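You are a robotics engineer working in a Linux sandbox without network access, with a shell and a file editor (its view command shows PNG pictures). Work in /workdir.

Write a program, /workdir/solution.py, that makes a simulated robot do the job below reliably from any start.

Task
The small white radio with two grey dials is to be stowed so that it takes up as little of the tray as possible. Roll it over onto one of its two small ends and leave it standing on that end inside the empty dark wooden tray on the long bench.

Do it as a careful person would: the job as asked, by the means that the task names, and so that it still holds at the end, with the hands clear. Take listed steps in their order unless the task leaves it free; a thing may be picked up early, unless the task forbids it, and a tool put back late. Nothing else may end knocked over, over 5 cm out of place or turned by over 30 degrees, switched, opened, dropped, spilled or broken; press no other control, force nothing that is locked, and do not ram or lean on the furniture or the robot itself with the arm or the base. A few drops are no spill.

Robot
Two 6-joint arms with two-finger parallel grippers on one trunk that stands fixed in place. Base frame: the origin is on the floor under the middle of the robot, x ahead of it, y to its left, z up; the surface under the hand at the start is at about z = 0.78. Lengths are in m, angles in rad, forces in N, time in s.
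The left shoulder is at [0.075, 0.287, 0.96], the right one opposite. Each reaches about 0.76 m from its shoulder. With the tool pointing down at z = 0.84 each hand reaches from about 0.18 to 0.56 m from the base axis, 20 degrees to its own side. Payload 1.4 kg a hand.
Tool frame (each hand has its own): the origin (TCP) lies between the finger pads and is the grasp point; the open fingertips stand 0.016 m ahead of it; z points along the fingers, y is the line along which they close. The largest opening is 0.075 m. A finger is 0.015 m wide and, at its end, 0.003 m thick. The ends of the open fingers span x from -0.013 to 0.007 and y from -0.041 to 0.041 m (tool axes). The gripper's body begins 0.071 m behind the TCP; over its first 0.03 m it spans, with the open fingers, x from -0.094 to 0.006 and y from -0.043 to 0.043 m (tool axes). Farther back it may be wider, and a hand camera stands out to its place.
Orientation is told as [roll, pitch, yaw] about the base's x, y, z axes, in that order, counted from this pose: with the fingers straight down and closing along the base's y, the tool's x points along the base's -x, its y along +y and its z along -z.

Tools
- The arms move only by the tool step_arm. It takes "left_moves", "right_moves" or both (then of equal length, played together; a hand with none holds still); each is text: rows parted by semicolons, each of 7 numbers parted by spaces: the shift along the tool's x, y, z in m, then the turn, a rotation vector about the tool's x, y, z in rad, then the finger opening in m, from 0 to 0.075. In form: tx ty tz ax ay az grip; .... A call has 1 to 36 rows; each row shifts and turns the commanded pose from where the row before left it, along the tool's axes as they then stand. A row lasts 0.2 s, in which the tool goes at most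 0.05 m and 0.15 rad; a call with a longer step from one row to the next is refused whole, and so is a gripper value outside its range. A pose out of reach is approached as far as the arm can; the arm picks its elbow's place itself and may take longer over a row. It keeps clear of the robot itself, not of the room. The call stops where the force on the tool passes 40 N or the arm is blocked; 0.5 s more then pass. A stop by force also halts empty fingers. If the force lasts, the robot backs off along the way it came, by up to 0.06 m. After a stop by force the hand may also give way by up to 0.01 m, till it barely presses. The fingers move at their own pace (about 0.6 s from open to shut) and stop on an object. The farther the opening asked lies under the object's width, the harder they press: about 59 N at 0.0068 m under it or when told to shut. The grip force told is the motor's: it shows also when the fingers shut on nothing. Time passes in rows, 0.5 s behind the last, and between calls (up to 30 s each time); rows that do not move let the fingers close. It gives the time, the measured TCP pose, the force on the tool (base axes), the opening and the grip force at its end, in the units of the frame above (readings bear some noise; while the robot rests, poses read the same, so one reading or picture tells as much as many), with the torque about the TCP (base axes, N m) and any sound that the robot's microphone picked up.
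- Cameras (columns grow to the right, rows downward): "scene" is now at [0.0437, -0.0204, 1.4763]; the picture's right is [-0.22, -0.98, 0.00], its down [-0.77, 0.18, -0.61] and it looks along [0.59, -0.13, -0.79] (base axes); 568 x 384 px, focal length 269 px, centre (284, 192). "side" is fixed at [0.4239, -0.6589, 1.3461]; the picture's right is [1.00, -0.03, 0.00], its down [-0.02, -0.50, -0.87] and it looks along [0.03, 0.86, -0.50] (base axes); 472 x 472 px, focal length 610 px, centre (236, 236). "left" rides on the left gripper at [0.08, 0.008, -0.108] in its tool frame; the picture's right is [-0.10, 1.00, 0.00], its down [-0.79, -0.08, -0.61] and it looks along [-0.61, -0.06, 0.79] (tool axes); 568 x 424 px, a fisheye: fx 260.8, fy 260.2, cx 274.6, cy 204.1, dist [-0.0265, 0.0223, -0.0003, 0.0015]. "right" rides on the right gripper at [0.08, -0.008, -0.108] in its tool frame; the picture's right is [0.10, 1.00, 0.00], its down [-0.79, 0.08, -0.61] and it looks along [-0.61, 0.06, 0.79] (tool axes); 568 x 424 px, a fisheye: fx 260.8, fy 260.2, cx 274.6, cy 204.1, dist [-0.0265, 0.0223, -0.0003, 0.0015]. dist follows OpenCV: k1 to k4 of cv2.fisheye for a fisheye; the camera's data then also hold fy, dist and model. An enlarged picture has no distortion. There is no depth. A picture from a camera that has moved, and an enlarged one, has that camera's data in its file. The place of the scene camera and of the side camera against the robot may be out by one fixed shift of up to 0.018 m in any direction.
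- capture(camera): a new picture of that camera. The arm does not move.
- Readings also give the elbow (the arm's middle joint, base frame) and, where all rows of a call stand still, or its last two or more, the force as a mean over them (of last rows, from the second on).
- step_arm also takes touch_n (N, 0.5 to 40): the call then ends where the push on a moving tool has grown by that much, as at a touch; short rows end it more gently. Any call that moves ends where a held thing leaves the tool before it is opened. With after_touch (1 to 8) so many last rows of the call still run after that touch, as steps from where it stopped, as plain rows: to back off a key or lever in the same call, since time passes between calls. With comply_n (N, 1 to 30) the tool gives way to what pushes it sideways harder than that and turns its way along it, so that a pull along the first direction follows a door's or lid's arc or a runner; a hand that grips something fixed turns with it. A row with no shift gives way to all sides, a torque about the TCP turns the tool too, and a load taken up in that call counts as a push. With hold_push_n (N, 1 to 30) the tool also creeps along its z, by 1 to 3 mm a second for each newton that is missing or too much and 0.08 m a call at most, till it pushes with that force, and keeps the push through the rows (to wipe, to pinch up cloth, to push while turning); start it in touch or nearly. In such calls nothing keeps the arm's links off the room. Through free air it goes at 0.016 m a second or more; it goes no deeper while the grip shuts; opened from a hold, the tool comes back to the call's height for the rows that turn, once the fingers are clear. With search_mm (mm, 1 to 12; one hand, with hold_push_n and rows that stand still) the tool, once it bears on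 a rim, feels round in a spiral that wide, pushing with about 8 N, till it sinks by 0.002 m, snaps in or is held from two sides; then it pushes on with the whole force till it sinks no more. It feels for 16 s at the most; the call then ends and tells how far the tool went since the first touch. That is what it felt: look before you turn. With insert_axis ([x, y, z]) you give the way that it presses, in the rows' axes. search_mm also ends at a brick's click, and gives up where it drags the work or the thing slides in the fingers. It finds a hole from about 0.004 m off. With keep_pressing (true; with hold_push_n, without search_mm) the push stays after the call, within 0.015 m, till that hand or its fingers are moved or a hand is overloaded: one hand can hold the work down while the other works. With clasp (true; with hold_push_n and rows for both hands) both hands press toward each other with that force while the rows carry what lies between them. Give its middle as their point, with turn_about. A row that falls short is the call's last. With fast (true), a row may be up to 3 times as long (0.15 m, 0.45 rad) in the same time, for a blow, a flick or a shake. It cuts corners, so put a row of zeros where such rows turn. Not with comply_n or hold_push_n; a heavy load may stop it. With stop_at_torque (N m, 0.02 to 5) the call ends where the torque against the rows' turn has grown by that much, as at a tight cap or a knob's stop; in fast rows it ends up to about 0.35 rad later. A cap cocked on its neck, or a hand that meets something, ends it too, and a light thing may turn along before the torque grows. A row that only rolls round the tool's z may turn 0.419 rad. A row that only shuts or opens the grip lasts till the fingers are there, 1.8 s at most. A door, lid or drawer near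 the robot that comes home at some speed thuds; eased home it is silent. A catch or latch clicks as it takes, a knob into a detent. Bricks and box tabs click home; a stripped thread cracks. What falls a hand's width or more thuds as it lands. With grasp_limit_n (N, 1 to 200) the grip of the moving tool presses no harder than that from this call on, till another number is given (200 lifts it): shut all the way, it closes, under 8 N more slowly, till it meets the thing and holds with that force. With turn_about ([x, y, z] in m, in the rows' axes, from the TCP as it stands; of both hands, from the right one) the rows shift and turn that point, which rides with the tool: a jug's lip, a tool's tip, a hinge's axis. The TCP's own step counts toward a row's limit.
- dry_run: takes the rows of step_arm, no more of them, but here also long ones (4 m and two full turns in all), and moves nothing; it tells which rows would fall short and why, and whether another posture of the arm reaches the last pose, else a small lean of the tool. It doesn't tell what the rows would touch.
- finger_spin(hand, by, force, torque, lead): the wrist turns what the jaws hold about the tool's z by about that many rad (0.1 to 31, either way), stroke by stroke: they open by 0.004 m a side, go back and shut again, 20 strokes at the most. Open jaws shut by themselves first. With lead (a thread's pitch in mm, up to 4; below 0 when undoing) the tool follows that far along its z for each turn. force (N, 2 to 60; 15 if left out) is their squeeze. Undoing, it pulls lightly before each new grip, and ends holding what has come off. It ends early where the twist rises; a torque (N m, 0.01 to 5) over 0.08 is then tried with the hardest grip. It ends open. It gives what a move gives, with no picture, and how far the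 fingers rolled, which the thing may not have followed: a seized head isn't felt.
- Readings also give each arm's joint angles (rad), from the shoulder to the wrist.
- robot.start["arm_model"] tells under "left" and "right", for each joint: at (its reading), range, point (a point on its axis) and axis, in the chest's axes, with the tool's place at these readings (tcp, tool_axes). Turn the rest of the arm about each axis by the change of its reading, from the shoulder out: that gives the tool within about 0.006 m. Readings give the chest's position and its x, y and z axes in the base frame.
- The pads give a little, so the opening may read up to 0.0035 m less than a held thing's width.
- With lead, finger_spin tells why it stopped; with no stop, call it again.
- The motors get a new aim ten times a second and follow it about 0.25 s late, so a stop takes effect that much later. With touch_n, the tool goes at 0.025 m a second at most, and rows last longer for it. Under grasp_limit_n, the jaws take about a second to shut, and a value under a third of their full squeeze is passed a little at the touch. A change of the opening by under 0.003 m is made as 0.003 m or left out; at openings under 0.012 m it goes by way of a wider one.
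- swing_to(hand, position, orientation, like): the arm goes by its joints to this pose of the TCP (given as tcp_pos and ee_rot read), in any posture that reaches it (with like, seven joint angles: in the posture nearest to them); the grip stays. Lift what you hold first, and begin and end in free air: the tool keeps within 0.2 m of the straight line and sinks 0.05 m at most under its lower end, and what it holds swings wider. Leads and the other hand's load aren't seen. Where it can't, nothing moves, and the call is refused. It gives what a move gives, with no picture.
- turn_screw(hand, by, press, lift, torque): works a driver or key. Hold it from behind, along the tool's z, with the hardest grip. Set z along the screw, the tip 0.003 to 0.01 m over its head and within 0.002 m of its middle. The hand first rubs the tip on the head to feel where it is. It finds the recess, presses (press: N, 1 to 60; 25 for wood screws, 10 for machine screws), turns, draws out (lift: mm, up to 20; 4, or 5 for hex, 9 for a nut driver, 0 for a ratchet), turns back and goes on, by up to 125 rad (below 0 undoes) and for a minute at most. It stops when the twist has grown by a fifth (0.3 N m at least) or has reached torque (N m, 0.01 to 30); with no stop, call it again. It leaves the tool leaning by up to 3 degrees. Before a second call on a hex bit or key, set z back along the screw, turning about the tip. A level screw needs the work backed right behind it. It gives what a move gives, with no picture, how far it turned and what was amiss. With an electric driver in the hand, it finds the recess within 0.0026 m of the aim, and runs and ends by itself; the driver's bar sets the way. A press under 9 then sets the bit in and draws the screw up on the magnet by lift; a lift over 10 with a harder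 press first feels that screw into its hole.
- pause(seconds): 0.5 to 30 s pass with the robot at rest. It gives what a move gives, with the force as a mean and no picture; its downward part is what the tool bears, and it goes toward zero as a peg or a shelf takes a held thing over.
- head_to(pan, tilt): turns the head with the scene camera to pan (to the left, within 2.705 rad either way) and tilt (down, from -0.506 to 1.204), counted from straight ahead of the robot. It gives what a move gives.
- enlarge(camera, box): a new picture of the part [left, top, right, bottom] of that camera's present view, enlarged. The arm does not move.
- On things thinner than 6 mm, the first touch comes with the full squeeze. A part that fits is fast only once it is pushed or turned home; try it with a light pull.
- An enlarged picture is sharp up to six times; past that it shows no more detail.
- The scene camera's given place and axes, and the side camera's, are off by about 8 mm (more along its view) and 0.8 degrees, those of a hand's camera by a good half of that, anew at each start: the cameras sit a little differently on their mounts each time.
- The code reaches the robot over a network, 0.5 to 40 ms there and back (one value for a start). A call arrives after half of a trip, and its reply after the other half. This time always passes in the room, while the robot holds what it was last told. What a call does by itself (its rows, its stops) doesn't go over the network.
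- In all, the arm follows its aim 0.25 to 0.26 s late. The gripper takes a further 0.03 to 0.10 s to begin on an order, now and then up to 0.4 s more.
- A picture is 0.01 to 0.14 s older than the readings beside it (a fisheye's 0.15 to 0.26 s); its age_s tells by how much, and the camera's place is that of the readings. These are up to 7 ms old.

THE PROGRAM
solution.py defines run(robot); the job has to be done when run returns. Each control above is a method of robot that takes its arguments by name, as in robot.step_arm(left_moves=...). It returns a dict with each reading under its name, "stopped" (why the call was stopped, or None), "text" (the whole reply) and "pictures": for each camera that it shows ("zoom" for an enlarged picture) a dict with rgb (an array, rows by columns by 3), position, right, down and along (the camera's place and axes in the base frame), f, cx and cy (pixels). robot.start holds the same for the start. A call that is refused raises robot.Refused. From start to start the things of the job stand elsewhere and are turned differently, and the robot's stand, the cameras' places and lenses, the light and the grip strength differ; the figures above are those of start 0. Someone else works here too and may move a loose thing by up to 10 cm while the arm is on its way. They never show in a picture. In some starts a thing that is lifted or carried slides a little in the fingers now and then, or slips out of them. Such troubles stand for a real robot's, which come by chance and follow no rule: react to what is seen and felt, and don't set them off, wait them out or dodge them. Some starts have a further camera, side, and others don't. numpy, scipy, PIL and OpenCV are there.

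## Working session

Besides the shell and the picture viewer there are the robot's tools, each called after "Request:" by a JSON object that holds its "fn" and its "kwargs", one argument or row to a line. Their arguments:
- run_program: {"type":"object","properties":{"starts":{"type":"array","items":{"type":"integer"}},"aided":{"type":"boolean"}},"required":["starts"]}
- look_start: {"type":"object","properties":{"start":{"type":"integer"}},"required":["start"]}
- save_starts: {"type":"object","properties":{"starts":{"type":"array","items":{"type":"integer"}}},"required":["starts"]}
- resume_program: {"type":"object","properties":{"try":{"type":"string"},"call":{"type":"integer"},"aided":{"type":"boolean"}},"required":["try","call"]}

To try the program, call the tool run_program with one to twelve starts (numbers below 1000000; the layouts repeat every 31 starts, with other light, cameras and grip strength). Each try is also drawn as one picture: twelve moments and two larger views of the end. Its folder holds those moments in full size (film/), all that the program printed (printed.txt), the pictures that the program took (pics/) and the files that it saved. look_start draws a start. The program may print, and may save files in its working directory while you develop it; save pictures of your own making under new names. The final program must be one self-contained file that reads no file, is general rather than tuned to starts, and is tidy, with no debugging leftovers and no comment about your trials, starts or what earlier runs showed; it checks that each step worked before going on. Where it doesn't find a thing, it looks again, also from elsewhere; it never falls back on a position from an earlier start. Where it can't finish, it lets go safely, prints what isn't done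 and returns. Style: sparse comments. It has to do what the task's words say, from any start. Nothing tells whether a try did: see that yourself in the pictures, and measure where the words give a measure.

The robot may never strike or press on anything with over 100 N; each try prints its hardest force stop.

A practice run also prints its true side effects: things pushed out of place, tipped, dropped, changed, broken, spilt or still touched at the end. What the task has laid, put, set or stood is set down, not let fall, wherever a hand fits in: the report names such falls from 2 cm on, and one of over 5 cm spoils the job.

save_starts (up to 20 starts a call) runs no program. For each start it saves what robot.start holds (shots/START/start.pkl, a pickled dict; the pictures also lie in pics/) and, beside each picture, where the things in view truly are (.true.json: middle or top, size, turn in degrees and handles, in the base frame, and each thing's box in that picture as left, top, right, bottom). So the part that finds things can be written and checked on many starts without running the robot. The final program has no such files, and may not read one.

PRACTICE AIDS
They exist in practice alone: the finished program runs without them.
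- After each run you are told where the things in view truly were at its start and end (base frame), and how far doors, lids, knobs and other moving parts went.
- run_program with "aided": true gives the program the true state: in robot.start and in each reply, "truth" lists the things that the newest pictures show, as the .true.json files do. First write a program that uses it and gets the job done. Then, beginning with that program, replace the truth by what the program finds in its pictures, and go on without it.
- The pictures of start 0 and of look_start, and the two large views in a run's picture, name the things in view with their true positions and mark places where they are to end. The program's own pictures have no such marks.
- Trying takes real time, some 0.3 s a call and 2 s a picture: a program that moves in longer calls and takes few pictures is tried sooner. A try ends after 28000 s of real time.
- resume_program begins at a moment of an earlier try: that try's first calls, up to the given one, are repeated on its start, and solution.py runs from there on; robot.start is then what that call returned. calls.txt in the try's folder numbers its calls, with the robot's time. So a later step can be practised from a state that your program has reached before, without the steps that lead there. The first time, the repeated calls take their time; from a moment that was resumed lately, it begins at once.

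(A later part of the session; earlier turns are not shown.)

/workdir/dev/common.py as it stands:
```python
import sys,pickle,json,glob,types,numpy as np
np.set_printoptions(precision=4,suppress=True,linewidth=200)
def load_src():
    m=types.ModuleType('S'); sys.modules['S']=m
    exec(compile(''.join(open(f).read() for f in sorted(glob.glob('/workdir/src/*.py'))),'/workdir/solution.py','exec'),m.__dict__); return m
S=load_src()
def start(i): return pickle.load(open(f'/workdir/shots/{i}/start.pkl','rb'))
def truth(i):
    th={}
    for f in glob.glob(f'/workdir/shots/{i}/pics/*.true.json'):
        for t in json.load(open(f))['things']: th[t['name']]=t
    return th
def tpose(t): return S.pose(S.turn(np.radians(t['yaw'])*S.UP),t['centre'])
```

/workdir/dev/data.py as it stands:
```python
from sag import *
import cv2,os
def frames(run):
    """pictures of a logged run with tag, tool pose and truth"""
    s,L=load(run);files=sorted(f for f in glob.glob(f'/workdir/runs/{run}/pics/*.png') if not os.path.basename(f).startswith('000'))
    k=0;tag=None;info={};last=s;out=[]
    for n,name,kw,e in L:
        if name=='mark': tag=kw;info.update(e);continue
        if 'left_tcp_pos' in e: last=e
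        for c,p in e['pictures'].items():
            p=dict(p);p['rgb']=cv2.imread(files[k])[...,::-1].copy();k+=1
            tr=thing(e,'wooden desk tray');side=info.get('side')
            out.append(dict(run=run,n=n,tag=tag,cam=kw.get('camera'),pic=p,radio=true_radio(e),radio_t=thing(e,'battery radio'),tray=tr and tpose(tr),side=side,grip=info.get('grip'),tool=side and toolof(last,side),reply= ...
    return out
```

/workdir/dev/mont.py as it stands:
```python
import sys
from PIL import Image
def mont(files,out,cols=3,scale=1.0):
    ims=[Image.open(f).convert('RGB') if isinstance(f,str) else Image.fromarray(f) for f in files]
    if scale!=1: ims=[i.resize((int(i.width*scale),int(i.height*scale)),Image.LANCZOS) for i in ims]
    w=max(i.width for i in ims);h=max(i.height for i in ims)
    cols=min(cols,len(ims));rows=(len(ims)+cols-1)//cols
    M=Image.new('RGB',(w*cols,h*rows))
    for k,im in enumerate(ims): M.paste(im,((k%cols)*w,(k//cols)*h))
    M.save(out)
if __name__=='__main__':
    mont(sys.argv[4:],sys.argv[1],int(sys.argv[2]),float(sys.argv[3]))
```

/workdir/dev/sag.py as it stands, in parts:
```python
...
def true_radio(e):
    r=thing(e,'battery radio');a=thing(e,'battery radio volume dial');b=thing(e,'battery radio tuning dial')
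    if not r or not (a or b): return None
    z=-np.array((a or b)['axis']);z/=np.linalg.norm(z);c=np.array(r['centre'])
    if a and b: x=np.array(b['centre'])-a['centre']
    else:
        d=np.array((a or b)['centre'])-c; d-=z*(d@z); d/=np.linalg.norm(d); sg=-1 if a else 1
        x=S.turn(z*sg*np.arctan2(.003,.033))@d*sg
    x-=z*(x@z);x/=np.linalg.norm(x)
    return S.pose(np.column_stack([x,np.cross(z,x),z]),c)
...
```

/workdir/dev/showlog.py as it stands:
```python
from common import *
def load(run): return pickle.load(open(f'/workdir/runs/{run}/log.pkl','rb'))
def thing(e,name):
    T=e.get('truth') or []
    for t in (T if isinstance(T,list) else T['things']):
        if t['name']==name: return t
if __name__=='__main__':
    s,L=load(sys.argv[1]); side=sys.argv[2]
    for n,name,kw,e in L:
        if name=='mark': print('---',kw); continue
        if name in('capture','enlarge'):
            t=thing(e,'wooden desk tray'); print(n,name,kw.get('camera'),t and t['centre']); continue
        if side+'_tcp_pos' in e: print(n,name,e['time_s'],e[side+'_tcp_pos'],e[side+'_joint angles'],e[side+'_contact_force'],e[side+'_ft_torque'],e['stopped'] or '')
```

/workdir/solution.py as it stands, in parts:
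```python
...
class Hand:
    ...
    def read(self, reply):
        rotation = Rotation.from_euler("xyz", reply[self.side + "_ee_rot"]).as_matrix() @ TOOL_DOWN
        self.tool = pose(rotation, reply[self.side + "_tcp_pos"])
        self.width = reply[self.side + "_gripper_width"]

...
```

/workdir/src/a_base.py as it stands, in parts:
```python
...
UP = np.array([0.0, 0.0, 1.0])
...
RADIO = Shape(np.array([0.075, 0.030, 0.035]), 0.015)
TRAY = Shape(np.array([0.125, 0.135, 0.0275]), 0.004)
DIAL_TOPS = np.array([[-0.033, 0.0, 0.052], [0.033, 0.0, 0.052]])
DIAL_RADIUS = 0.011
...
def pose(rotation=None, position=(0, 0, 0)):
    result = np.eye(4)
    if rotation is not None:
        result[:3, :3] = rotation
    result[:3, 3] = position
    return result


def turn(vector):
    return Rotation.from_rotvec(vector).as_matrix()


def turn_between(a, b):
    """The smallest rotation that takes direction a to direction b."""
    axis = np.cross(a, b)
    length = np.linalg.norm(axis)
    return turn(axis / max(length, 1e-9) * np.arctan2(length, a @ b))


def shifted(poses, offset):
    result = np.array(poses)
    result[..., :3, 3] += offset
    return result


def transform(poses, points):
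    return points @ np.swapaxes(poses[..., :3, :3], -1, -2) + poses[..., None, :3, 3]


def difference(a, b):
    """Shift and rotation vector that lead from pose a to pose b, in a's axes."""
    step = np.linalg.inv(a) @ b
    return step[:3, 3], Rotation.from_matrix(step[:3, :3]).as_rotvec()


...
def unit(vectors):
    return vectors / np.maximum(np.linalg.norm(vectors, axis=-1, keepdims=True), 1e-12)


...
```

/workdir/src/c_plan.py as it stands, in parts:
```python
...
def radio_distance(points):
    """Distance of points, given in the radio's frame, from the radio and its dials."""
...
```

```bash
cd /workdir/dev; cat > ../src/d1_cam.py <<'E'

# ---------------------------------------------------------------- seeing

class View:
    """A picture with its camera, and how much each pixel looks like the things of the job."""

    def __init__(self, picture):
        self.pose = pose(Rotation.from_matrix(np.column_stack(
            [picture["right"], picture["down"], picture["along"]])).as_matrix(), picture["position"])
        self.focal = np.array([picture["f"], picture.get("fy", picture["f"])])
        self.centre = np.array([picture["cx"], picture["cy"]]) - 0.5
        self.fisheye = picture["dist"] if picture.get("model") == "fisheye" else None
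        self.rgb = cv2.GaussianBlur(picture["rgb"].astype(np.float32), (0, 0), 0.8)
        self.size = np.array(self.rgb.shape[1::-1])

    @property
    def eye(self):
        return self.pose[:3, 3]

    def project(self, points):
        local = (points - self.eye) @ self.pose[:3, :3]
        across = np.maximum(np.linalg.norm(local[..., :2], axis=-1, keepdims=True), 1e-9)
        theta = np.arctan2(across, local[..., 2:])
        if self.fisheye is None:
            spread = np.tan(np.minimum(theta, 1.5))
        else:
            spread = theta * np.polyval([*self.fisheye[::-1], 1], np.minimum(theta, 1.5) ** 2)
        return self.centre + self.focal * local[..., :2] / across * spread

    def sample(self, image, pixels):
        flat = np.ascontiguousarray(pixels.reshape(-1, 2).T[::-1])
        return ndimage.map_coordinates(image, flat, order=1, mode="nearest").reshape(pixels.shape[:-1])

E
python3 - <<'E'
from data import *
from mont import mont
def col(v,p):
    u=v.project(np.array(p)); 
    if not (5<u[0]<v.size[0]-5 and 5<u[1]<v.size[1]-5): return None
    x,y=u.astype(int);return np.median(v.rgb[y-2:y+3,x-2:x+3].reshape(-1,3),0)
def ch(c): return '   --        ' if c is None else '%3d %5.2f %5.2f'%(c[1],np.log(c[0]/c[2]),np.log(c[0]/c[1]))
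for i in range(31):
    s=start(i);th=truth(i);R=tpose(th['battery radio']);T=tpose(th['wooden desk tray'])
    v=S.View(s['pictures']['scene']);l=S.View(s['pictures']['left'])
    print(i,'radio',ch(col(v,R[:3,3]+[0,0,.02])),'| wood',ch(col(v,[.33,-.1,.78])),'|',ch(col(v,R[:3,3]+[.11,.0,-.035])),'| tray',ch(col(v,T[:3,3]+[-0.03,-.09,-.02])),'|| L tray',ch(col(l,T[:3,3]+[-.03,0,-.02])),'| wood',ch(col(l,[.3,-.12,.78])),'| grip',ch(np.median(l.rgb[380:400,260:300].reshape(-1,3),0)))
E
```

```text
0 radio 211  0.15  0.04 | wood 115  0.77  0.31 | 119  0.92  0.34 | tray  50  0.84  0.47 || L tray  48  0.81  0.46 | wood 125  0.82  0.30 | grip  44  0.11  0.05
1 radio 211  0.08  0.02 | wood 133  0.73  0.28 | 121  0.35  0.18 | tray  40  0.71  0.47 || L tray  51  0.70  0.47 | wood 158  0.73  0.29 | grip  40  0.06  0.06
2 radio 203  0.09  0.03 | wood 119  0.73  0.29 | 126  0.86  0.31 | tray  56  0.55  0.36 || L tray  64  0.44  0.31 | wood 143  0.71  0.26 | grip  55  0.03  0.01
3 radio 147  0.10  0.05 | wood 116  0.76  0.28 | 128  0.06  0.01 | tray  38  0.64  0.35 || L tray  33  0.93  0.53 | wood 107  0.91  0.36 | grip  41  0.21  0.12
4 radio 188  0.12  0.06 | wood 100  0.79  0.33 | 161  0.12  0.04 | tray  41  0.67  0.42 || L tray  45  0.95  0.53 | wood 112  0.85  0.32 | grip  37  0.15  0.04
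5 radio 200  0.10  0.01 | wood 116  0.82  0.30 | 121  0.83  0.29 | tray  42  0.71  0.40 || L tray  48  0.81  0.46 | wood 155  0.82  0.28 | grip  49  0.15  0.04
6 radio 193  0.15  0.06 | wood 115  0.88  0.35 | 125  0.88  0.33 | tray  45  0.72  0.44 || L tray  50  0.68  0.40 | wood 140  0.76  0.28 | grip  52  0.09  0.02
7 radio 198  0.14  0.06 | wood 128  0.78  0.31 | 101  0.81  0.36 | tray  43  0.75  0.45 || L tray  52  0.77  0.47 | wood 139  0.77  0.27 | grip  43  0.06  0.02
8 radio 225  0.07  0.00 | wood 140  0.73  0.26 | 127  0.78  0.27 | tray  38  0.79  0.47 || L tray  40  0.83  0.47 | wood 147  0.78  0.26 | grip  42  0.03 -0.00
9 radio 232  0.07  0.01 | wood 143  0.74  0.28 | 130  0.81  0.30 | tray  40  0.83  0.49 || L tray  48  0.62  0.39 | wood 160  0.68  0.25 | grip  45  0.02 -0.00
10 radio 165  0.06  0.03 | wood  87  0.75  0.32 |  99  0.57  0.28 | tray  69  0.03  0.03 || L tray  40  0.74  0.46 | wood 133  0.79  0.31 | grip  56  0.10  0.05
11 radio 208  0.01 -0.01 | wood 128  0.70  0.26 | 164  0.11  0.04 | tray  50  0.77  0.48 || L tray  62  0.72  0.47 | wood 133  0.82  0.32 | grip  49  0.09  0.07
12 radio 219  0.15  0.06 | wood 169  0.73  0.29 | 151  0.66  0.27 | tray  54  0.63  0.40 || L tray  45  0.53  0.34 | wood 121  0.67  0.23 | grip  48 -0.07 -0.05
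13 radio 251  0.09  0.01 | wood 162  0.81  0.32 | 239  0.17  0.05 | tray  62  0.83  0.51 || L tray  62  0.65  0.40 | wood 130  0.75  0.26 | grip  59  0.12  0.04
14 radio 157  0.09  0.04 | wood 126  0.69  0.28 | 100  0.11  0.05 | tray  39  0.75  0.48 || L tray  38  0.75  0.48 | wood 137  0.69  0.25 | grip  40  0.01  0.01
15 radio 136  0.17  0.11 | wood 124  0.82  0.30 | 143  0.11  0.05 | tray  39  0.82  0.48 || L tray  48  0.87  0.49 | wood 171  0.72  0.25 | grip  62  0.10  0.03
16 radio 212  0.09  0.02 | wood 139  0.68  0.27 | 127  0.87  0.32 | tray  44  0.81  0.49 || L tray  65  0.68  0.42 | wood 198  0.72  0.25 | grip  60  0.10  0.05
17 radio 244  0.12  0.04 | wood 143  0.84  0.33 | 129  0.91  0.34 | tray  53  0.97  0.55 || L tray  38  0.75  0.45 | wood 133  0.78  0.30 | grip  37  0.11  0.06
18 radio 212  0.05  0.02 | wood 124  0.77  0.31 | 111  0.87  0.34 | tray  46  0.62  0.41 || L tray  54  0.57  0.36 | wood 157  0.77  0.29 | grip  52  0.10  0.04
19 radio 195  0.09  0.01 | wood 119  0.77  0.29 | 122  0.78  0.29 | tray  53  0.71  0.44 || L tray  55  0.73  0.44 | wood 139  0.74  0.27 | grip  52  0.09  0.03
20 radio  48  0.03  0.02 | wood 124  0.75  0.29 | 142  0.54  0.20 | tray  44  0.66  0.42 || L tray  52  0.53  0.36 | wood 160  0.59  0.23 | grip  55 -0.00  0.00
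21 radio 214  0.07  0.00 | wood 141  0.69  0.25 | 218  0.07  0.01 | tray  55  0.57  0.35 || L tray  55  0.55  0.36 | wood 128  0.81  0.31 | grip  44  0.14  0.08
22 radio 109  0.08  0.04 | wood 123  0.67  0.26 | 131  0.21  0.09 | tray  43  0.63  0.38 || L tray  49  0.49  0.36 | wood 140  0.69  0.26 | grip  41 -0.06 -0.01
23 radio 171  0.04 -0.00 | wood  37  0.82  0.42 | 142  0.78  0.26 | tray  56  0.63  0.40 || L tray  69  0.65  0.39 | wood  20  1.21  0.61 | grip  59  0.07  0.01
24 radio 213  0.06 -0.01 | wood 105  0.78  0.29 | 155  0.11  0.04 | tray  78  0.04 -0.00 || L tray  50  0.75  0.45 | wood 157  0.73  0.27 | grip  54  0.10  0.05
25 radio 230  0.05 -0.00 | wood 130  0.67  0.25 | 124  0.08  0.01 | tray  50  0.63  0.40 || L tray  52  0.82  0.48 | wood 163  0.67  0.23 | grip  56  0.03 -0.01
26 radio 198  0.11  0.00 | wood 123  0.81  0.28 | 164  0.23  0.07 | tray  37  0.76  0.41 || L tray  47  0.68  0.40 | wood 145  0.76  0.28 | grip  43  0.12  0.03
27 radio 200  0.12  0.04 | wood 138  0.74  0.29 | 211  0.12  0.04 | tray  49  0.72  0.45 || L tray  47  0.82  0.52 | wood 130  0.83  0.33 | grip  52  0.14  0.08
28 radio 226  0.17  0.04 | wood 135  0.78  0.29 | 166  0.33  0.17 | tray  61  0.81  0.46 || L tray  67  0.66  0.40 | wood 155  0.88  0.32 | grip  53  0.21  0.08
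29 radio 235  0.04  0.01 | wood 163  0.64  0.24 | 219  0.06  0.01 | tray  62  0.77  0.43 || L tray  57  0.71  0.46 | wood 155  0.76  0.32 | grip  49  0.15  0.10
30 radio 164  0.13  0.04 | wood  88  0.83  0.32 |  81  0.99  0.37 | tray  29  0.88  0.50 || L tray  66  0.78  0.47 | wood 140  0.79  0.30 | grip  49  0.15  0.07
```

```bash
cd /workdir/dev; cat > ../src/d1_cam.py <<'E'

# ---------------------------------------------------------------- seeing

def ramp(values, low, high):
    return np.clip((values - low) / (high - low), 0, 1)


class View:
    """A picture with its camera, and how much each pixel looks like each material."""

    def __init__(self, picture):
        self.pose = pose(Rotation.from_matrix(np.column_stack(
            [picture["right"], picture["down"], picture["along"]])).as_matrix(), picture["position"])
        self.focal = np.array([picture["f"], picture.get("fy", picture["f"])])
        self.centre = np.array([picture["cx"], picture["cy"]]) - 0.5
        self.fisheye = picture["dist"] if picture.get("model") == "fisheye" else None
        self.rgb = cv2.GaussianBlur(picture["rgb"].astype(np.float32), (0, 0), 0.8)
        self.size = np.array(self.rgb.shape[1::-1])

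        red, green, blue = np.log(self.rgb + 3).transpose(2, 0, 1)
        warmth = red - blue
        redness = (red - green) / np.maximum(warmth, 0.2)
        wood = ramp(warmth, 0.35, 0.55) * ramp(redness, 0.54, 0.46)
        sunny = green[(wood > 0.9) & (green > np.log(60))]
        light = green - (np.median(sunny) if len(sunny) > 500 else np.log(130))
        neutral = ramp(warmth, 0.55, 0.35)
        self.maps = {
            "light": light,
            "neutral": neutral,
            "warm": 1 - neutral,
            "wood": wood,
            "pale": neutral * ramp(light, -0.9, -0.4),
            "white": neutral * ramp(light, -0.3, 0.15),
            "tray": ramp(warmth, 0.15, 0.35) * ramp(redness, 0.46, 0.54) * ramp(light, -0.2, -0.5),
            "dark": ramp(light, -0.3, -0.7),
            "bright": ramp(light, -0.7, -0.3),
        }

    @property
    def eye(self):
        return self.pose[:3, 3]

    def project(self, points):
        local = (points - self.eye) @ self.pose[:3, :3]
        across = np.maximum(np.linalg.norm(local[..., :2], axis=-1, keepdims=True), 1e-9)
        theta = np.minimum(np.arctan2(across, local[..., 2:]), 1.5)
        if self.fisheye is None:
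            spread = np.tan(theta)
        else:
            spread = theta * np.polyval([*self.fisheye[::-1], 1], theta ** 2)
        return self.centre + self.focal * local[..., :2] / across * spread

    def covers(self, pixels):
        return ((pixels > 2) & (pixels < self.size - 3)).all(-1)

    def sample(self, image, pixels):
        flat = pixels.reshape(-1, 2).T[::-1]
        return ndimage.map_coordinates(image, flat, order=1).reshape(pixels.shape[:-1])

    def likeness(self, material, points):
        return self.sample(self.maps[material], self.project(points))


def rounded_box(shape):
    grid = np.array([p for p in itertools.product(range(6), repeat=3) if sum(p) == 5], float)
    octant = shape.half - shape.radius + shape.radius * unit(np.sin(grid * np.pi / 10))
    return np.vstack([octant * signs for signs in itertools.product((-1, 1), repeat=3)])


def dial(top):
    angles = np.linspace(0, 2 * np.pi, 24, endpoint=False)
    ring = top + DIAL_RADIUS * np.column_stack([np.cos(angles), np.sin(angles), 0 * angles])
    return np.vstack([ring, ring - (top[2] - RADIO.half[2]) * UP])


# A model is a list of convex parts, each with the materials expected within and around its outline.
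Part = namedtuple("Part", "points inside outside samples")
RADIO_MODEL = [Part(rounded_box(RADIO), "pale", "warm", 100),
               *(Part(dial(top), "neutral", None, 24) for top in DIAL_TOPS)]
TRAY_MODEL = [Part(rounded_box(TRAY), "tray", "wood", 160)]

Sighting = namedtuple("Sighting", "pose support")


def outline(part, thing, eye):
    """Points on a part's outline as seen from the eye, and the outward normals there (base frame)."""
    points = transform(thing, part.points)
    rays = points - eye
    sight = unit(unit(rays).mean(0))
    flat = rays @ turn_between(UP, sight)
    hull = cv2.convexHull((flat[:, :2] / np.maximum(flat[:, 2:], 1e-3)).astype(np.float32), returnPoints=False)
    loop = points[np.append(hull, hull[0])]
    lengths = np.cumsum([0, *np.linalg.norm(np.diff(unit(loop - eye), axis=0), axis=1)])
    places = (np.arange(part.samples) + 0.5) / part.samples * lengths[-1]
    rim = np.column_stack([np.interp(places, lengths, column) for column in loop.T])
    segment = np.searchsorted(lengths, places)
    normals = unit(np.cross(loop[segment] - loop[segment - 1], rim - eye))
    return rim, normals * np.sign(((rim - points.mean(0)) * normals).sum(-1))[:, None]


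def search(view, model, poses, offsets, band):
    """For each pose, the offset at which the first part's outline matches best; best matches first."""
    part = model[0]._replace(samples=48)
    found = []
    for thing in poses:
        rim, normals = outline(part, thing, view.eye)
        inner = view.likeness(part.inside, rim - band * normals + offsets[:, None])
        outer = view.likeness(part.outside, rim + band * normals + offsets[:, None])
        core = view.likeness(part.inside, (rim[::3] + rim.mean(0)) / 2 + offsets[:, None])
        scores = (inner * (0.3 + 0.7 * outer)).mean(-1) * (0.5 + 0.5 * core.mean(-1))
        found.append(Sighting(shifted(thing, offsets[np.argmax(scores)]), scores.max()))
    return sorted(found, key=lambda sighting: -sighting.support)


def edges(view, part, rim, normals, reach):
    """Look along each normal for the part's edge. Gives pixel, direction, distance (px) and strength."""
    pixels = view.project(rim)
    stretch = (view.project(rim + 0.001 * normals) - pixels) / 0.001
    directions, scale = unit(stretch), np.median(np.linalg.norm(stretch, axis=-1))
    span = int(max(3, reach * scale))
    steps = np.arange(-span - 4, span + 5)
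    lines = pixels[:, None] + steps[:, None] * directions[:, None]

    def either_side(image):
        values = ndimage.uniform_filter1d(view.sample(image, lines), 3, axis=1)
        return values[:, 1:-7], values[:, 7:-1]

    inside = either_side(view.maps[part.inside])[0]
    if part.outside:
        outside = either_side(view.maps[part.outside])[1]
    else:
        inner_light, outer_light = either_side(view.maps["light"])
        outside = np.maximum(either_side(view.maps["warm"])[1], ramp(outer_light - inner_light, 0.1, 0.3))
    colours = np.stack([view.sample(channel, lines) for channel in view.rgb.transpose(2, 0, 1)], axis=-1)
    slope = np.linalg.norm(np.gradient(colours, axis=1), axis=-1)
    before, middle, after = slope[:, 3:-5], slope[:, 4:-4], slope[:, 5:-3]
    peaks = (middle >= before) & (middle > after)
    strength = inside * outside * peaks * middle / (middle + 3) * view.covers(lines[:, 4:-4])
    best = np.arange(len(rim)), np.argmax(strength * (1 - 0.4 * (steps[4:-4] / span) ** 2), axis=1)
    fraction = 0.5 * (after - before)[best] / np.maximum((2 * middle - before - after)[best], 1e-6)
    distance = steps[4:-4][best[1]] + np.clip(fraction, -0.5, 0.5)
    return directions, distance, ramp(strength[best], 0.1, 0.5), scale


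def unhidden(model, thing, rim, eye):
    """Which outline points the radio's own body and dials leave in sight."""
    if model is not RADIO_MODEL:
        return np.ones(len(rim), bool)
    rays = rim[:, None] + np.geomspace(0.004, 0.1, 10)[:, None] * unit(eye - rim)[:, None]
    return radio_distance(transform(np.linalg.inv(thing), rays)).min(-1) > -0.001


def fit(view, model, guess, spread, start=None, reach=0.012):
    """Fit a pose to the edges in a view. `spread` says how far it may shift and turn along its own axes."""
    thing = guess if start is None else start
    prior = np.diag(1 / np.array(spread) ** 2)
    for reach in np.geomspace(reach, 0.002, 8):
        rows, misses, weights, tolerances, shares = [], [], [], [], []
        for part in model:
            rim, normals = outline(part, thing, view.eye)
            seen = unhidden(model, thing, rim, view.eye) & view.covers(view.project(rim))
            if seen.sum() < 4:
                shares.append(0.0)
                continue
            rim, normals = rim[seen], normals[seen]
            directions, distance, strength, scale = edges(view, part, rim, normals, reach)
            local = transform(np.linalg.inv(thing), rim)
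            nudges = [pose(turn(n[3:]), n[:3]) for n in np.eye(6) * 1e-4]
            moved = view.project(transform(thing @ np.array(nudges), local)) - view.project(rim)
            rows.append((moved * directions).sum(-1).T / 1e-4)
            misses.append(distance)
            weights.append(strength)
            tolerances.append(np.full(len(rim), max(1.0, 0.3 * reach * scale)))
            shares.append(np.mean(strength * (np.abs(distance) < max(1.5, 0.0012 * scale))))
        if not rows:
            return Sighting(thing, np.zeros(len(model)))
        rows, misses, weights, tolerances = map(np.concatenate, (rows, misses, weights, tolerances))
        away, step = np.concatenate(difference(guess, thing)), np.zeros(6)
        for _ in range(5):
            trust = weights / (1 + ((misses - rows @ step) / tolerances) ** 2) / (2 * tolerances) ** 2
            step = np.linalg.solve(rows.T * trust @ rows + prior, rows.T * trust @ misses - prior @ away)
        thing = thing @ pose(turn(step[3:]), step[:3])
    return Sighting(thing, np.array(shares))


def lattice(extent, pitch, dimensions=2):
    line = np.arange(-extent, extent + pitch / 2, pitch)
    return np.array(list(itertools.product(*[line] * dimensions, *[[0.0]] * (3 - dimensions))))

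E
cat > viz.py <<'E'
from data import *
from mont import mont
def draw(v,model,T,im=None,color=(0,255,0),text=None):
    if im is None: im=np.clip(v.rgb,0,255).astype(np.uint8).copy()
    for part in model:
        rim,n=S.outline(part,T,v.eye);ok=S.unhidden(model,T,rim,v.eye)
        for p in v.project(rim[ok]): cv2.circle(im,(int(p[0]*16),int(p[1]*16)),16,color,-1,cv2.LINE_AA,4)
    if text: cv2.putText(im,text,(4,18),0,.55,(255,255,0),2)
    return im
def err(A,B):
    """position error mm, and rotation (deg, base axes), allowing for the half-turn symmetry"""
    best=None
    for F in (np.eye(4),S.pose(S.turn(np.pi*S.UP))):
        r=Rot.from_matrix((A@F)[:3,:3]@B[:3,:3].T).as_rotvec()
        if best is None or np.linalg.norm(r)<np.linalg.norm(best): best=r
    return np.round((A-B)[:3,3]*1000,1),np.round(np.degrees(best),1)
E
python3 - <<'E'
from viz import *
import time
ims=[]
for i in range(6):
    for f in frames(f'007_start{i}'):
        if f['tag']=='zoom radio':
            v=S.View(f['pic']);G=f['radio'];t=time.time()
            c=S.search(v,S.RADIO_MODEL,[G],S.lattice(.036,.004),.005)[0]
            r=S.fit(v,S.RADIO_MODEL,G,[.03,.03,.03,.03,.03,.1],c.pose)
            print(i,round(c.support,2),r.support,*err(r.pose,G),round(time.time()-t,2))
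            ims.append(draw(v,S.RADIO_MODEL,r.pose))
        if f['tag']=='overview':
            v=S.View(f['pic']);G=f['tray'];t=time.time()
            c=S.search(v,S.TRAY_MODEL,[G],S.lattice(.036,.006),.008)[0]
            r=S.fit(v,S.TRAY_MODEL,G,[.03,.03,.03,.03,.03,.1],c.pose)
            print(i,'tray',round(c.support,2),r.support,*err(r.pose,G),round(time.time()-t,2))
mont(ims,'m.png',3)
E
```

```text
0 tray 0.7 [0.845] [ 12.7  -7.3 -12.9] [0.9 6.6 0.6] 0.02Traceback (most recent call last):
  File "<stdin>", line 8, in <module>
  File "/workdir/solution.py", line 422, in search
    if np.linalg.norm(t['centre']-radio[:3,3]) < 0.004: break
               ^^^^^^^^^^^^^^^^^^^^^^^^^^^^^^
  File "/workdir/solution.py", line 403, in outline
    out = 0.55 if h.side == 'left' else -0.55
         ^^^^^^^^^^^^^^^^^^^^^^^^^^^^^
  File "/workdir/solution.py", line 56, in transform
    return points @ np.swapaxes(poses[..., :3, :3], -1, -2) + poses[..., None, :3, 3]
                                ~~~~~^^^^^^^^^^^^^
TypeError: 'NoneType' object is not subscriptable
```

View /workdir/dev/m.png

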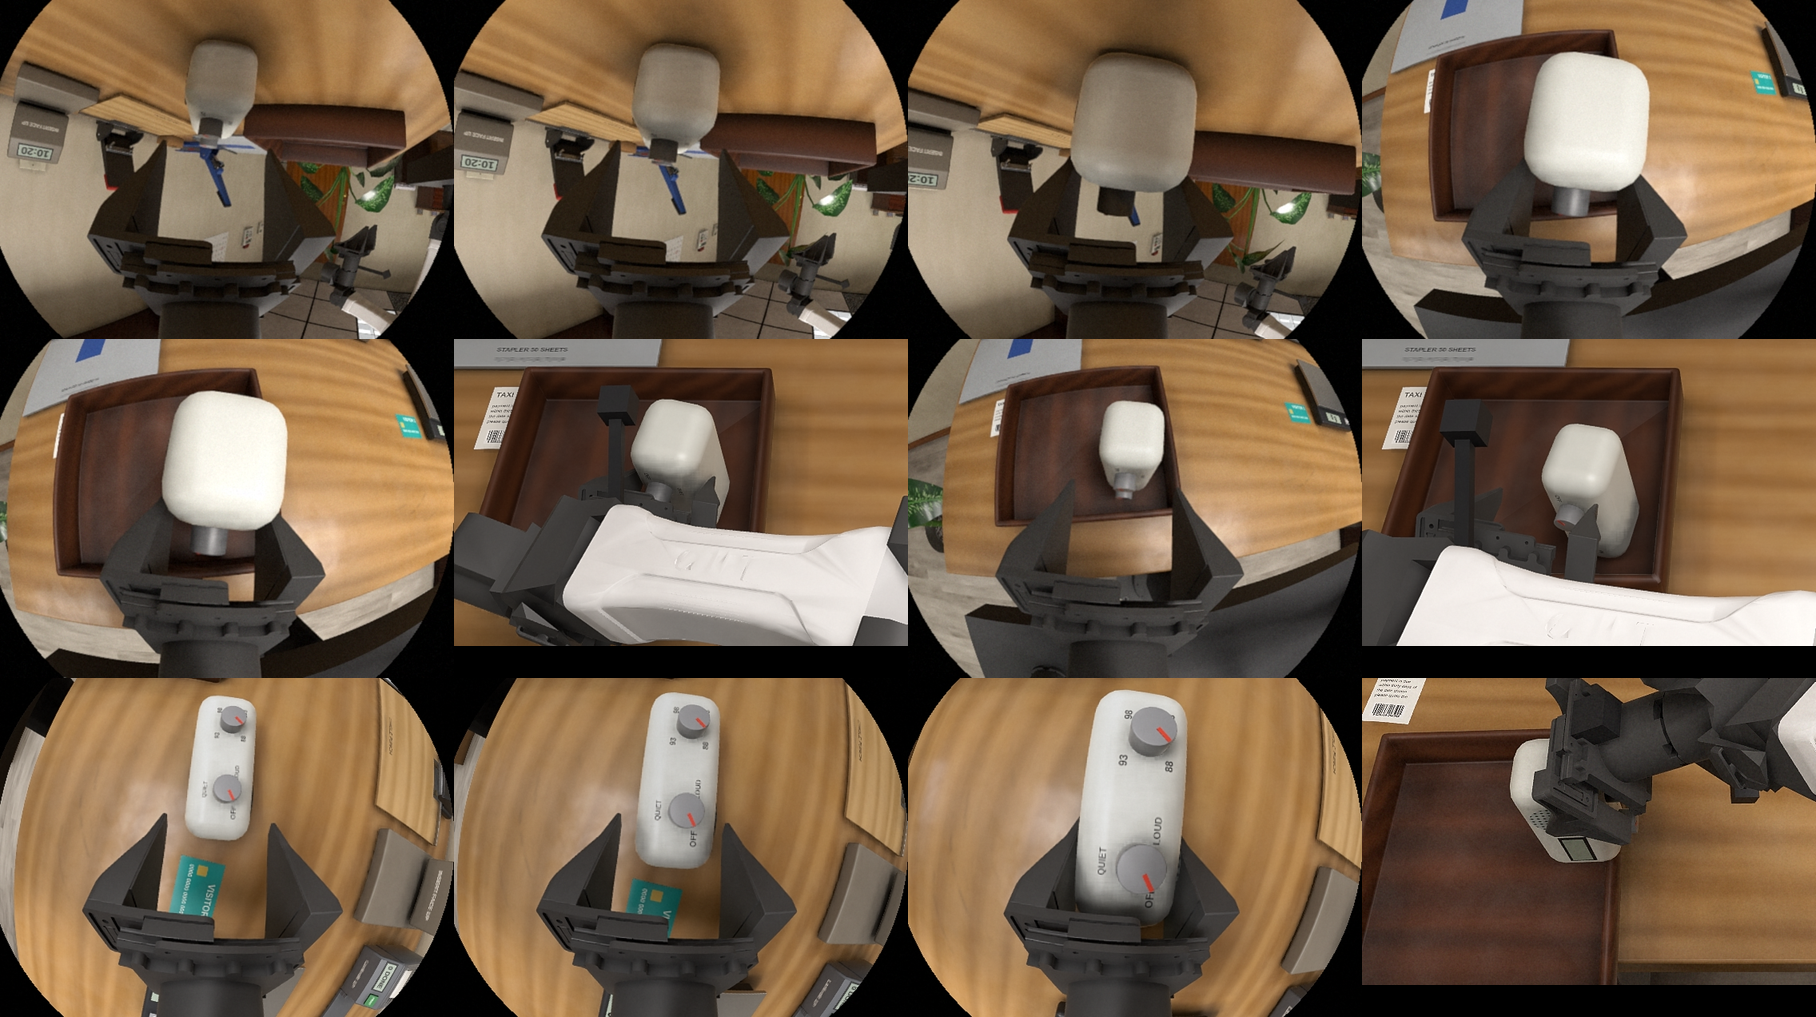

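```bash
cd /workdir/dev; python3 - <<'E'
s=open('sag.py').read()
s=s.replace("    if not r or not (a or b): return None\n","    if r and r['tilt']==0: return tpose(r)\n    if not r or not (a or b): return None\n")
open('sag.py','w').write(s)
s=open('common.py').read()
s=s.replace("    exec(compile(''.join(open(f).read() for f in sorted(glob.glob('/workdir/src/*.py'))),'/workdir/solution.py','exec'),m.__dict__); return m","    open('/workdir/dev/built.py','w').write(''.join(open(f).read() for f in sorted(glob.glob('/workdir/src/*.py'))))\n    exec(compile(open('/workdir/dev/built.py').read(),'/workdir/dev/built.py','exec'),m.__dict__); return m")
open('common.py','w').write(s)
E
cat > t1.py <<'E'
from viz import *
import time
ims=[];im2=[]
for i in range(6):
    for f in frames(f'007_start{i}'):
        if f['tag']=='zoom radio':
            v=S.View(f['pic']);G=f['radio'];t=time.time()
            c=S.search(v,S.RADIO_MODEL,[G],S.lattice(.036,.004),.005)[0]
            r=S.fit(v,S.RADIO_MODEL,G,[.03,.03,.03,.03,.03,.1],c.pose)
            print(i,round(c.support,2),r.support,*err(r.pose,G),round(time.time()-t,2))
            if i<3: ims.append(draw(v,S.RADIO_MODEL,r.pose))
        if f['tag']=='overview':
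            v=S.View(f['pic']);G=f['tray'];t=time.time()
            c=S.search(v,S.TRAY_MODEL,[G],S.lattice(.036,.006),.008)[0]
            r=S.fit(v,S.TRAY_MODEL,G,[.03,.03,.03,.03,.03,.1],c.pose)
            print(i,'tray',round(c.support,2),r.support,*err(r.pose,G),round(time.time()-t,2))
        if f['tag']=='zoom end':
            v=S.View(f['pic']);G=f['tray'];t=time.time()
            c=S.search(v,S.TRAY_MODEL,[G],S.lattice(.036,.006),.008)[0]
            r=S.fit(v,S.TRAY_MODEL,G,[.03,.03,.03,.03,.03,.1],c.pose)
            print(i,'tray zoom',round(c.support,2),r.support,*err(r.pose,G),round(time.time()-t,2))
            if i<3: im2.append(draw(v,S.TRAY_MODEL,r.pose))
mont(ims+im2,'m.png',3)
E
python3 t1.py
```

```text
0 tray 0.7 [0.845] [ 12.7  -7.3 -12.9] [0.9 6.6 0.6] 0.02
0 0.99 [0.8802 0.9583 0.9167] [  0.8  -9.3 -10.9] [ 1.9 -1.1  0.6] 0.05
0 tray zoom 0.65 [0.6285] [-10.2  -8.2   2.2] [-0.   1.1  0.6] 0.02
1 tray 0.67 [0.6777] [ 38.2  -8.1 -12. ] [-0.2  0.3 -0.4] 0.02
1 0.97 [0.6636 0.9048 0.9056] [ 22.8 -10.5 -15.9] [0.8 2.  0.2] 0.05
1 tray zoom 0.65 [0.6028] [ 17.8  -7.1 -10.6] [-0.3  0.1 -0.6] 0.02
2 tray 0.77 [0.7058] [ 2.1 -0.3  4. ] [ 0.3  0.3 -0.2] 0.02
2 0.96 [0.6672 0.9167 0.8812] [11.7 -1.2 -6.4] [-0.2  2.6  0.1] 0.05
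2 tray zoom 0.7 [0.6938] [ 3.9 -0.4  4.3] [-0.1  0.5 -0. ] 0.02
3 tray 0.66 [0.6778] [21.4  0.5  1.4] [-0.   0.2  0.6] 0.02
3 1.0 [1.     0.3041 0.3434] [ 8.5  0.6 -5.6] [-0.7  0.8  0. ] 0.04
3 tray zoom 0.64 [0.619] [1.2 0.9 0.9] [-0.2  0.1  0.5] 0.02
4 tray 0.76 [0.7443] [-6.1  7.6  1.4] [0.2 0.7 0. ] 0.02
4 0.9 [0.9225 0.9239 0.8301] [ 1.4  7.2 -8. ] [-2.1  0.2 -0. ] 0.04
4 tray zoom 0.68 [0.6722] [-5.3  7.8  2.3] [0.5 0.4 0.1] 0.02
5 tray 0.76 [0.6508] [-7.9  1.  14.6] [ 0.2  0.1 -0.4] 0.02
5 1.0 [0.98   0.9465 0.875 ] [-4.6 -0.7  8.9] [ 2.4 -1.1 -0.5] 0.05
5 tray zoom 0.73 [0.5954] [13.2 11.  -4.2] [0.7 2.3 0.4] 0.02
```

```bash
cd /workdir; ls; ls src dev runs; cat src/a_base.py src/b_kin.py
```

```text
dev
pics
runs
shots
solution.py
src
start0
summ.py
dev:
aided1.py
built.py
common.py
data.py
g.py
kin0.py
logwrap.py
m.png
mont.py
mont_a.png
mont_b.png
mont_c.png
mont_d.png
sag.py
showlog.py
t1.py
tplan.py
viz.py

runs:
003_start0
004_start0
005_start0
006_start1
006_start2
007_start0
007_start1
007_start2
007_start3
007_start4
007_start5

src:
a_base.py
b_kin.py
c_plan.py
d1_cam.py
e_motion.py
"""Roll the white radio onto one of its small ends and stand it inside the wooden tray."""
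import itertools
from collections import namedtuple

import cv2
import numpy as np
from scipy import ndimage
from scipy.spatial.transform import Rotation

BENCH = 0.78
UP = np.array([0.0, 0.0, 1.0])

# Rounded boxes. The radio's x runs along it, its y across its faces, its z toward the dials.
Shape = namedtuple("Shape", "half radius")
RADIO = Shape(np.array([0.075, 0.030, 0.035]), 0.015)
TRAY = Shape(np.array([0.125, 0.135, 0.0275]), 0.004)
DIAL_TOPS = np.array([[-0.033, 0.0, 0.052], [0.033, 0.0, 0.052]])
DIAL_RADIUS = 0.011
RADIO_WEIGHT = 5.0
TRAY_WALL = 0.010
TRAY_FLOOR = 0.004

OPEN = 0.075
TOOL_DOWN = np.diag([-1.0, 1.0, -1.0])
WRIST_IN_TOOL = np.array([-0.044, 0.0, -0.1663])


# ---------------------------------------------------------------- poses

def pose(rotation=None, position=(0, 0, 0)):
    result = np.eye(4)
    if rotation is not None:
        result[:3, :3] = rotation
    result[:3, 3] = position
    return result


def turn(vector):
    return Rotation.from_rotvec(vector).as_matrix()


def turn_between(a, b):
    """The smallest rotation that takes direction a to direction b."""
    axis = np.cross(a, b)
    length = np.linalg.norm(axis)
    return turn(axis / max(length, 1e-9) * np.arctan2(length, a @ b))


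def shifted(poses, offset):
    result = np.array(poses)
    result[..., :3, 3] += offset
    return result


def transform(poses, points):
    return points @ np.swapaxes(poses[..., :3, :3], -1, -2) + poses[..., None, :3, 3]


def difference(a, b):
    """Shift and rotation vector that lead from pose a to pose b, in a's axes."""
    step = np.linalg.inv(a) @ b
    return step[:3, 3], Rotation.from_matrix(step[:3, :3]).as_rotvec()


def gap(a, b):
    return tuple(np.linalg.norm(part) for part in difference(a, b))


def angle(a, b):
    return np.arctan2(np.linalg.norm(np.cross(a, b)), a @ b)


def unit(vectors):
    return vectors / np.maximum(np.linalg.norm(vectors, axis=-1, keepdims=True), 1e-12)


def box_distance(points, half, radius=0.0):
    excess = np.abs(points) - (half - radius)
    outside = np.linalg.norm(np.maximum(excess, 0), axis=-1)
    return outside + np.minimum(excess.max(axis=-1), 0) - radius


# ---------------------------------------------------------------- arm

class Kinematics:
    """Closed-form kinematics of one arm; joint vectors leave out the robot's fixed third entry."""
    MOVING = [0, 1, 3, 4, 5, 6]
    STIFFNESS = np.array([80.0, 80.0, 80.0, 10.0, 10.0, 10.0])
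    UPRIGHT = np.array([0, 0, 1, 1, 1, 0]) * np.pi / 2

    def __init__(self, model, chest):
        self.axes = unit(np.array(model["axis"])[self.MOVING])
        self.points = np.array(model["point"])[self.MOVING] + chest
        self.at = np.array(model["at"])[self.MOVING]
        self.limits = np.array(model["range"])[self.MOVING]
        self.tool = pose(Rotation.from_matrix(np.array(model["tool_axes"]).T).as_matrix(),
                         np.array(model["tcp"]) + chest)
        moves = self._moves(self.UPRIGHT)
        points = np.array([transform(m, p[None])[0] for m, p in zip(moves, self.points)])
        axes = np.array([m[:3, :3] @ a for m, a in zip(moves, self.axes)])
        wrist = transform(moves[-1] @ self.tool, WRIST_IN_TOOL[None])[0]
        self.signs = np.sign([axes[0, 2], axes[4, 0], -axes[5, 2]])
        self.base = np.append(points[0, :2], points[1, 2])
        self.shoulder = points[1, 0] - points[0, 0]
        self.upper = points[2, 2] - points[1, 2]
        forearm = points[3] - points[2]
        self.fore, self.crook = np.hypot(forearm[0], forearm[2]), np.arctan2(forearm[2], forearm[0])
        self.drop = points[3, 2] - wrist[2]

    def _moves(self, joints):
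        moves, total = [], np.eye(4)
        for axis, point, change in zip(self.axes, self.points, joints - self.at):
            rotation = turn(axis * change)
            total = total @ pose(rotation, point - rotation @ point)
            moves.append(total)
        return moves

    def forward(self, joints):
        return self._moves(joints)[-1] @ self.tool

    def inverse(self, tools):
        """Joint angles for tool poses, their margin to the limits (rad), and the wrist motors' places."""
        x, z = tools[..., :3, 0], tools[..., :3, 2]
        wrist = transform(tools, WRIST_IN_TOOL[None])[..., 0, :]
        radial = unit((wrist - self.base) * [1, 1, 0])
        pitch = np.arctan2(-(z * radial).sum(-1), -z[..., 2])
        sideways = np.arcsin(np.clip((z * np.cross(UP, radial)).sum(-1), -1, 1))
        cos, sin = np.cos(pitch)[..., None], np.sin(pitch)[..., None]
        ahead = cos * radial - sin * UP
        roll = np.arctan2(-(x * np.cross(z, ahead)).sum(-1), -(x * ahead).sum(-1))
        knuckle = wrist + self.drop * (sin * radial + cos * UP)
        out = ((knuckle - self.base) * radial).sum(-1) - self.shoulder
        height = knuckle[..., 2] - self.base[2]
        cos_bend = (out ** 2 + height ** 2 - self.upper ** 2 - self.fore ** 2) / (2 * self.upper * self.fore)
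        bend = np.arccos(np.clip(cos_bend, -1, 1))
        lean = np.arctan2(out, height) - np.arctan2(self.fore * np.sin(bend), self.upper + self.fore * np.cos(bend))
        elbow = bend + self.crook
        joints = np.stack([self.signs[0] * np.arctan2(radial[..., 1], radial[..., 0]), lean, elbow,
                           pitch - lean - elbow + np.pi, self.signs[1] * sideways + np.pi / 2,
                           self.signs[2] * roll], axis=-1)
        margin = np.minimum(joints - self.limits[:, 0], self.limits[:, 1] - joints).min(-1)
        margin = np.minimum(margin, 4 * (0.95 - cos_bend))
        return joints, margin, np.stack([knuckle, wrist + 0.065 * ahead], axis=-2)

    def sag(self, joints, load):
        """How far each joint gives way under a weight (N) in the fingers."""
        moves = self._moves(joints)
        held = (moves[-1] @ self.tool @ [0, 0, 0.015, 1])[:3]
        levers = [m[:3, :3] @ axis @ np.cross(UP, held - transform(m, point[None])[0])
                  for m, axis, point in zip(moves, self.axes, self.points)]
        return load * np.array(levers) / self.STIFFNESS

    def path(self, start, end, stride=0.03, swing=0.11):
        """Tool poses from start to end, evenly spaced in the joints."""
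        a, b = self.inverse(start)[0], self.inverse(end)[0]
        probe = [self.forward(q) for q in np.linspace(a, b, 9)]
        steps = np.array([gap(p, q) for p, q in zip(probe, probe[1:])]) / [stride, swing]
        count = max(2, int(np.ceil(8 * steps.max())))
        return np.array([self.forward(q) for q in np.linspace(a, b, count + 1)[1:]])
```

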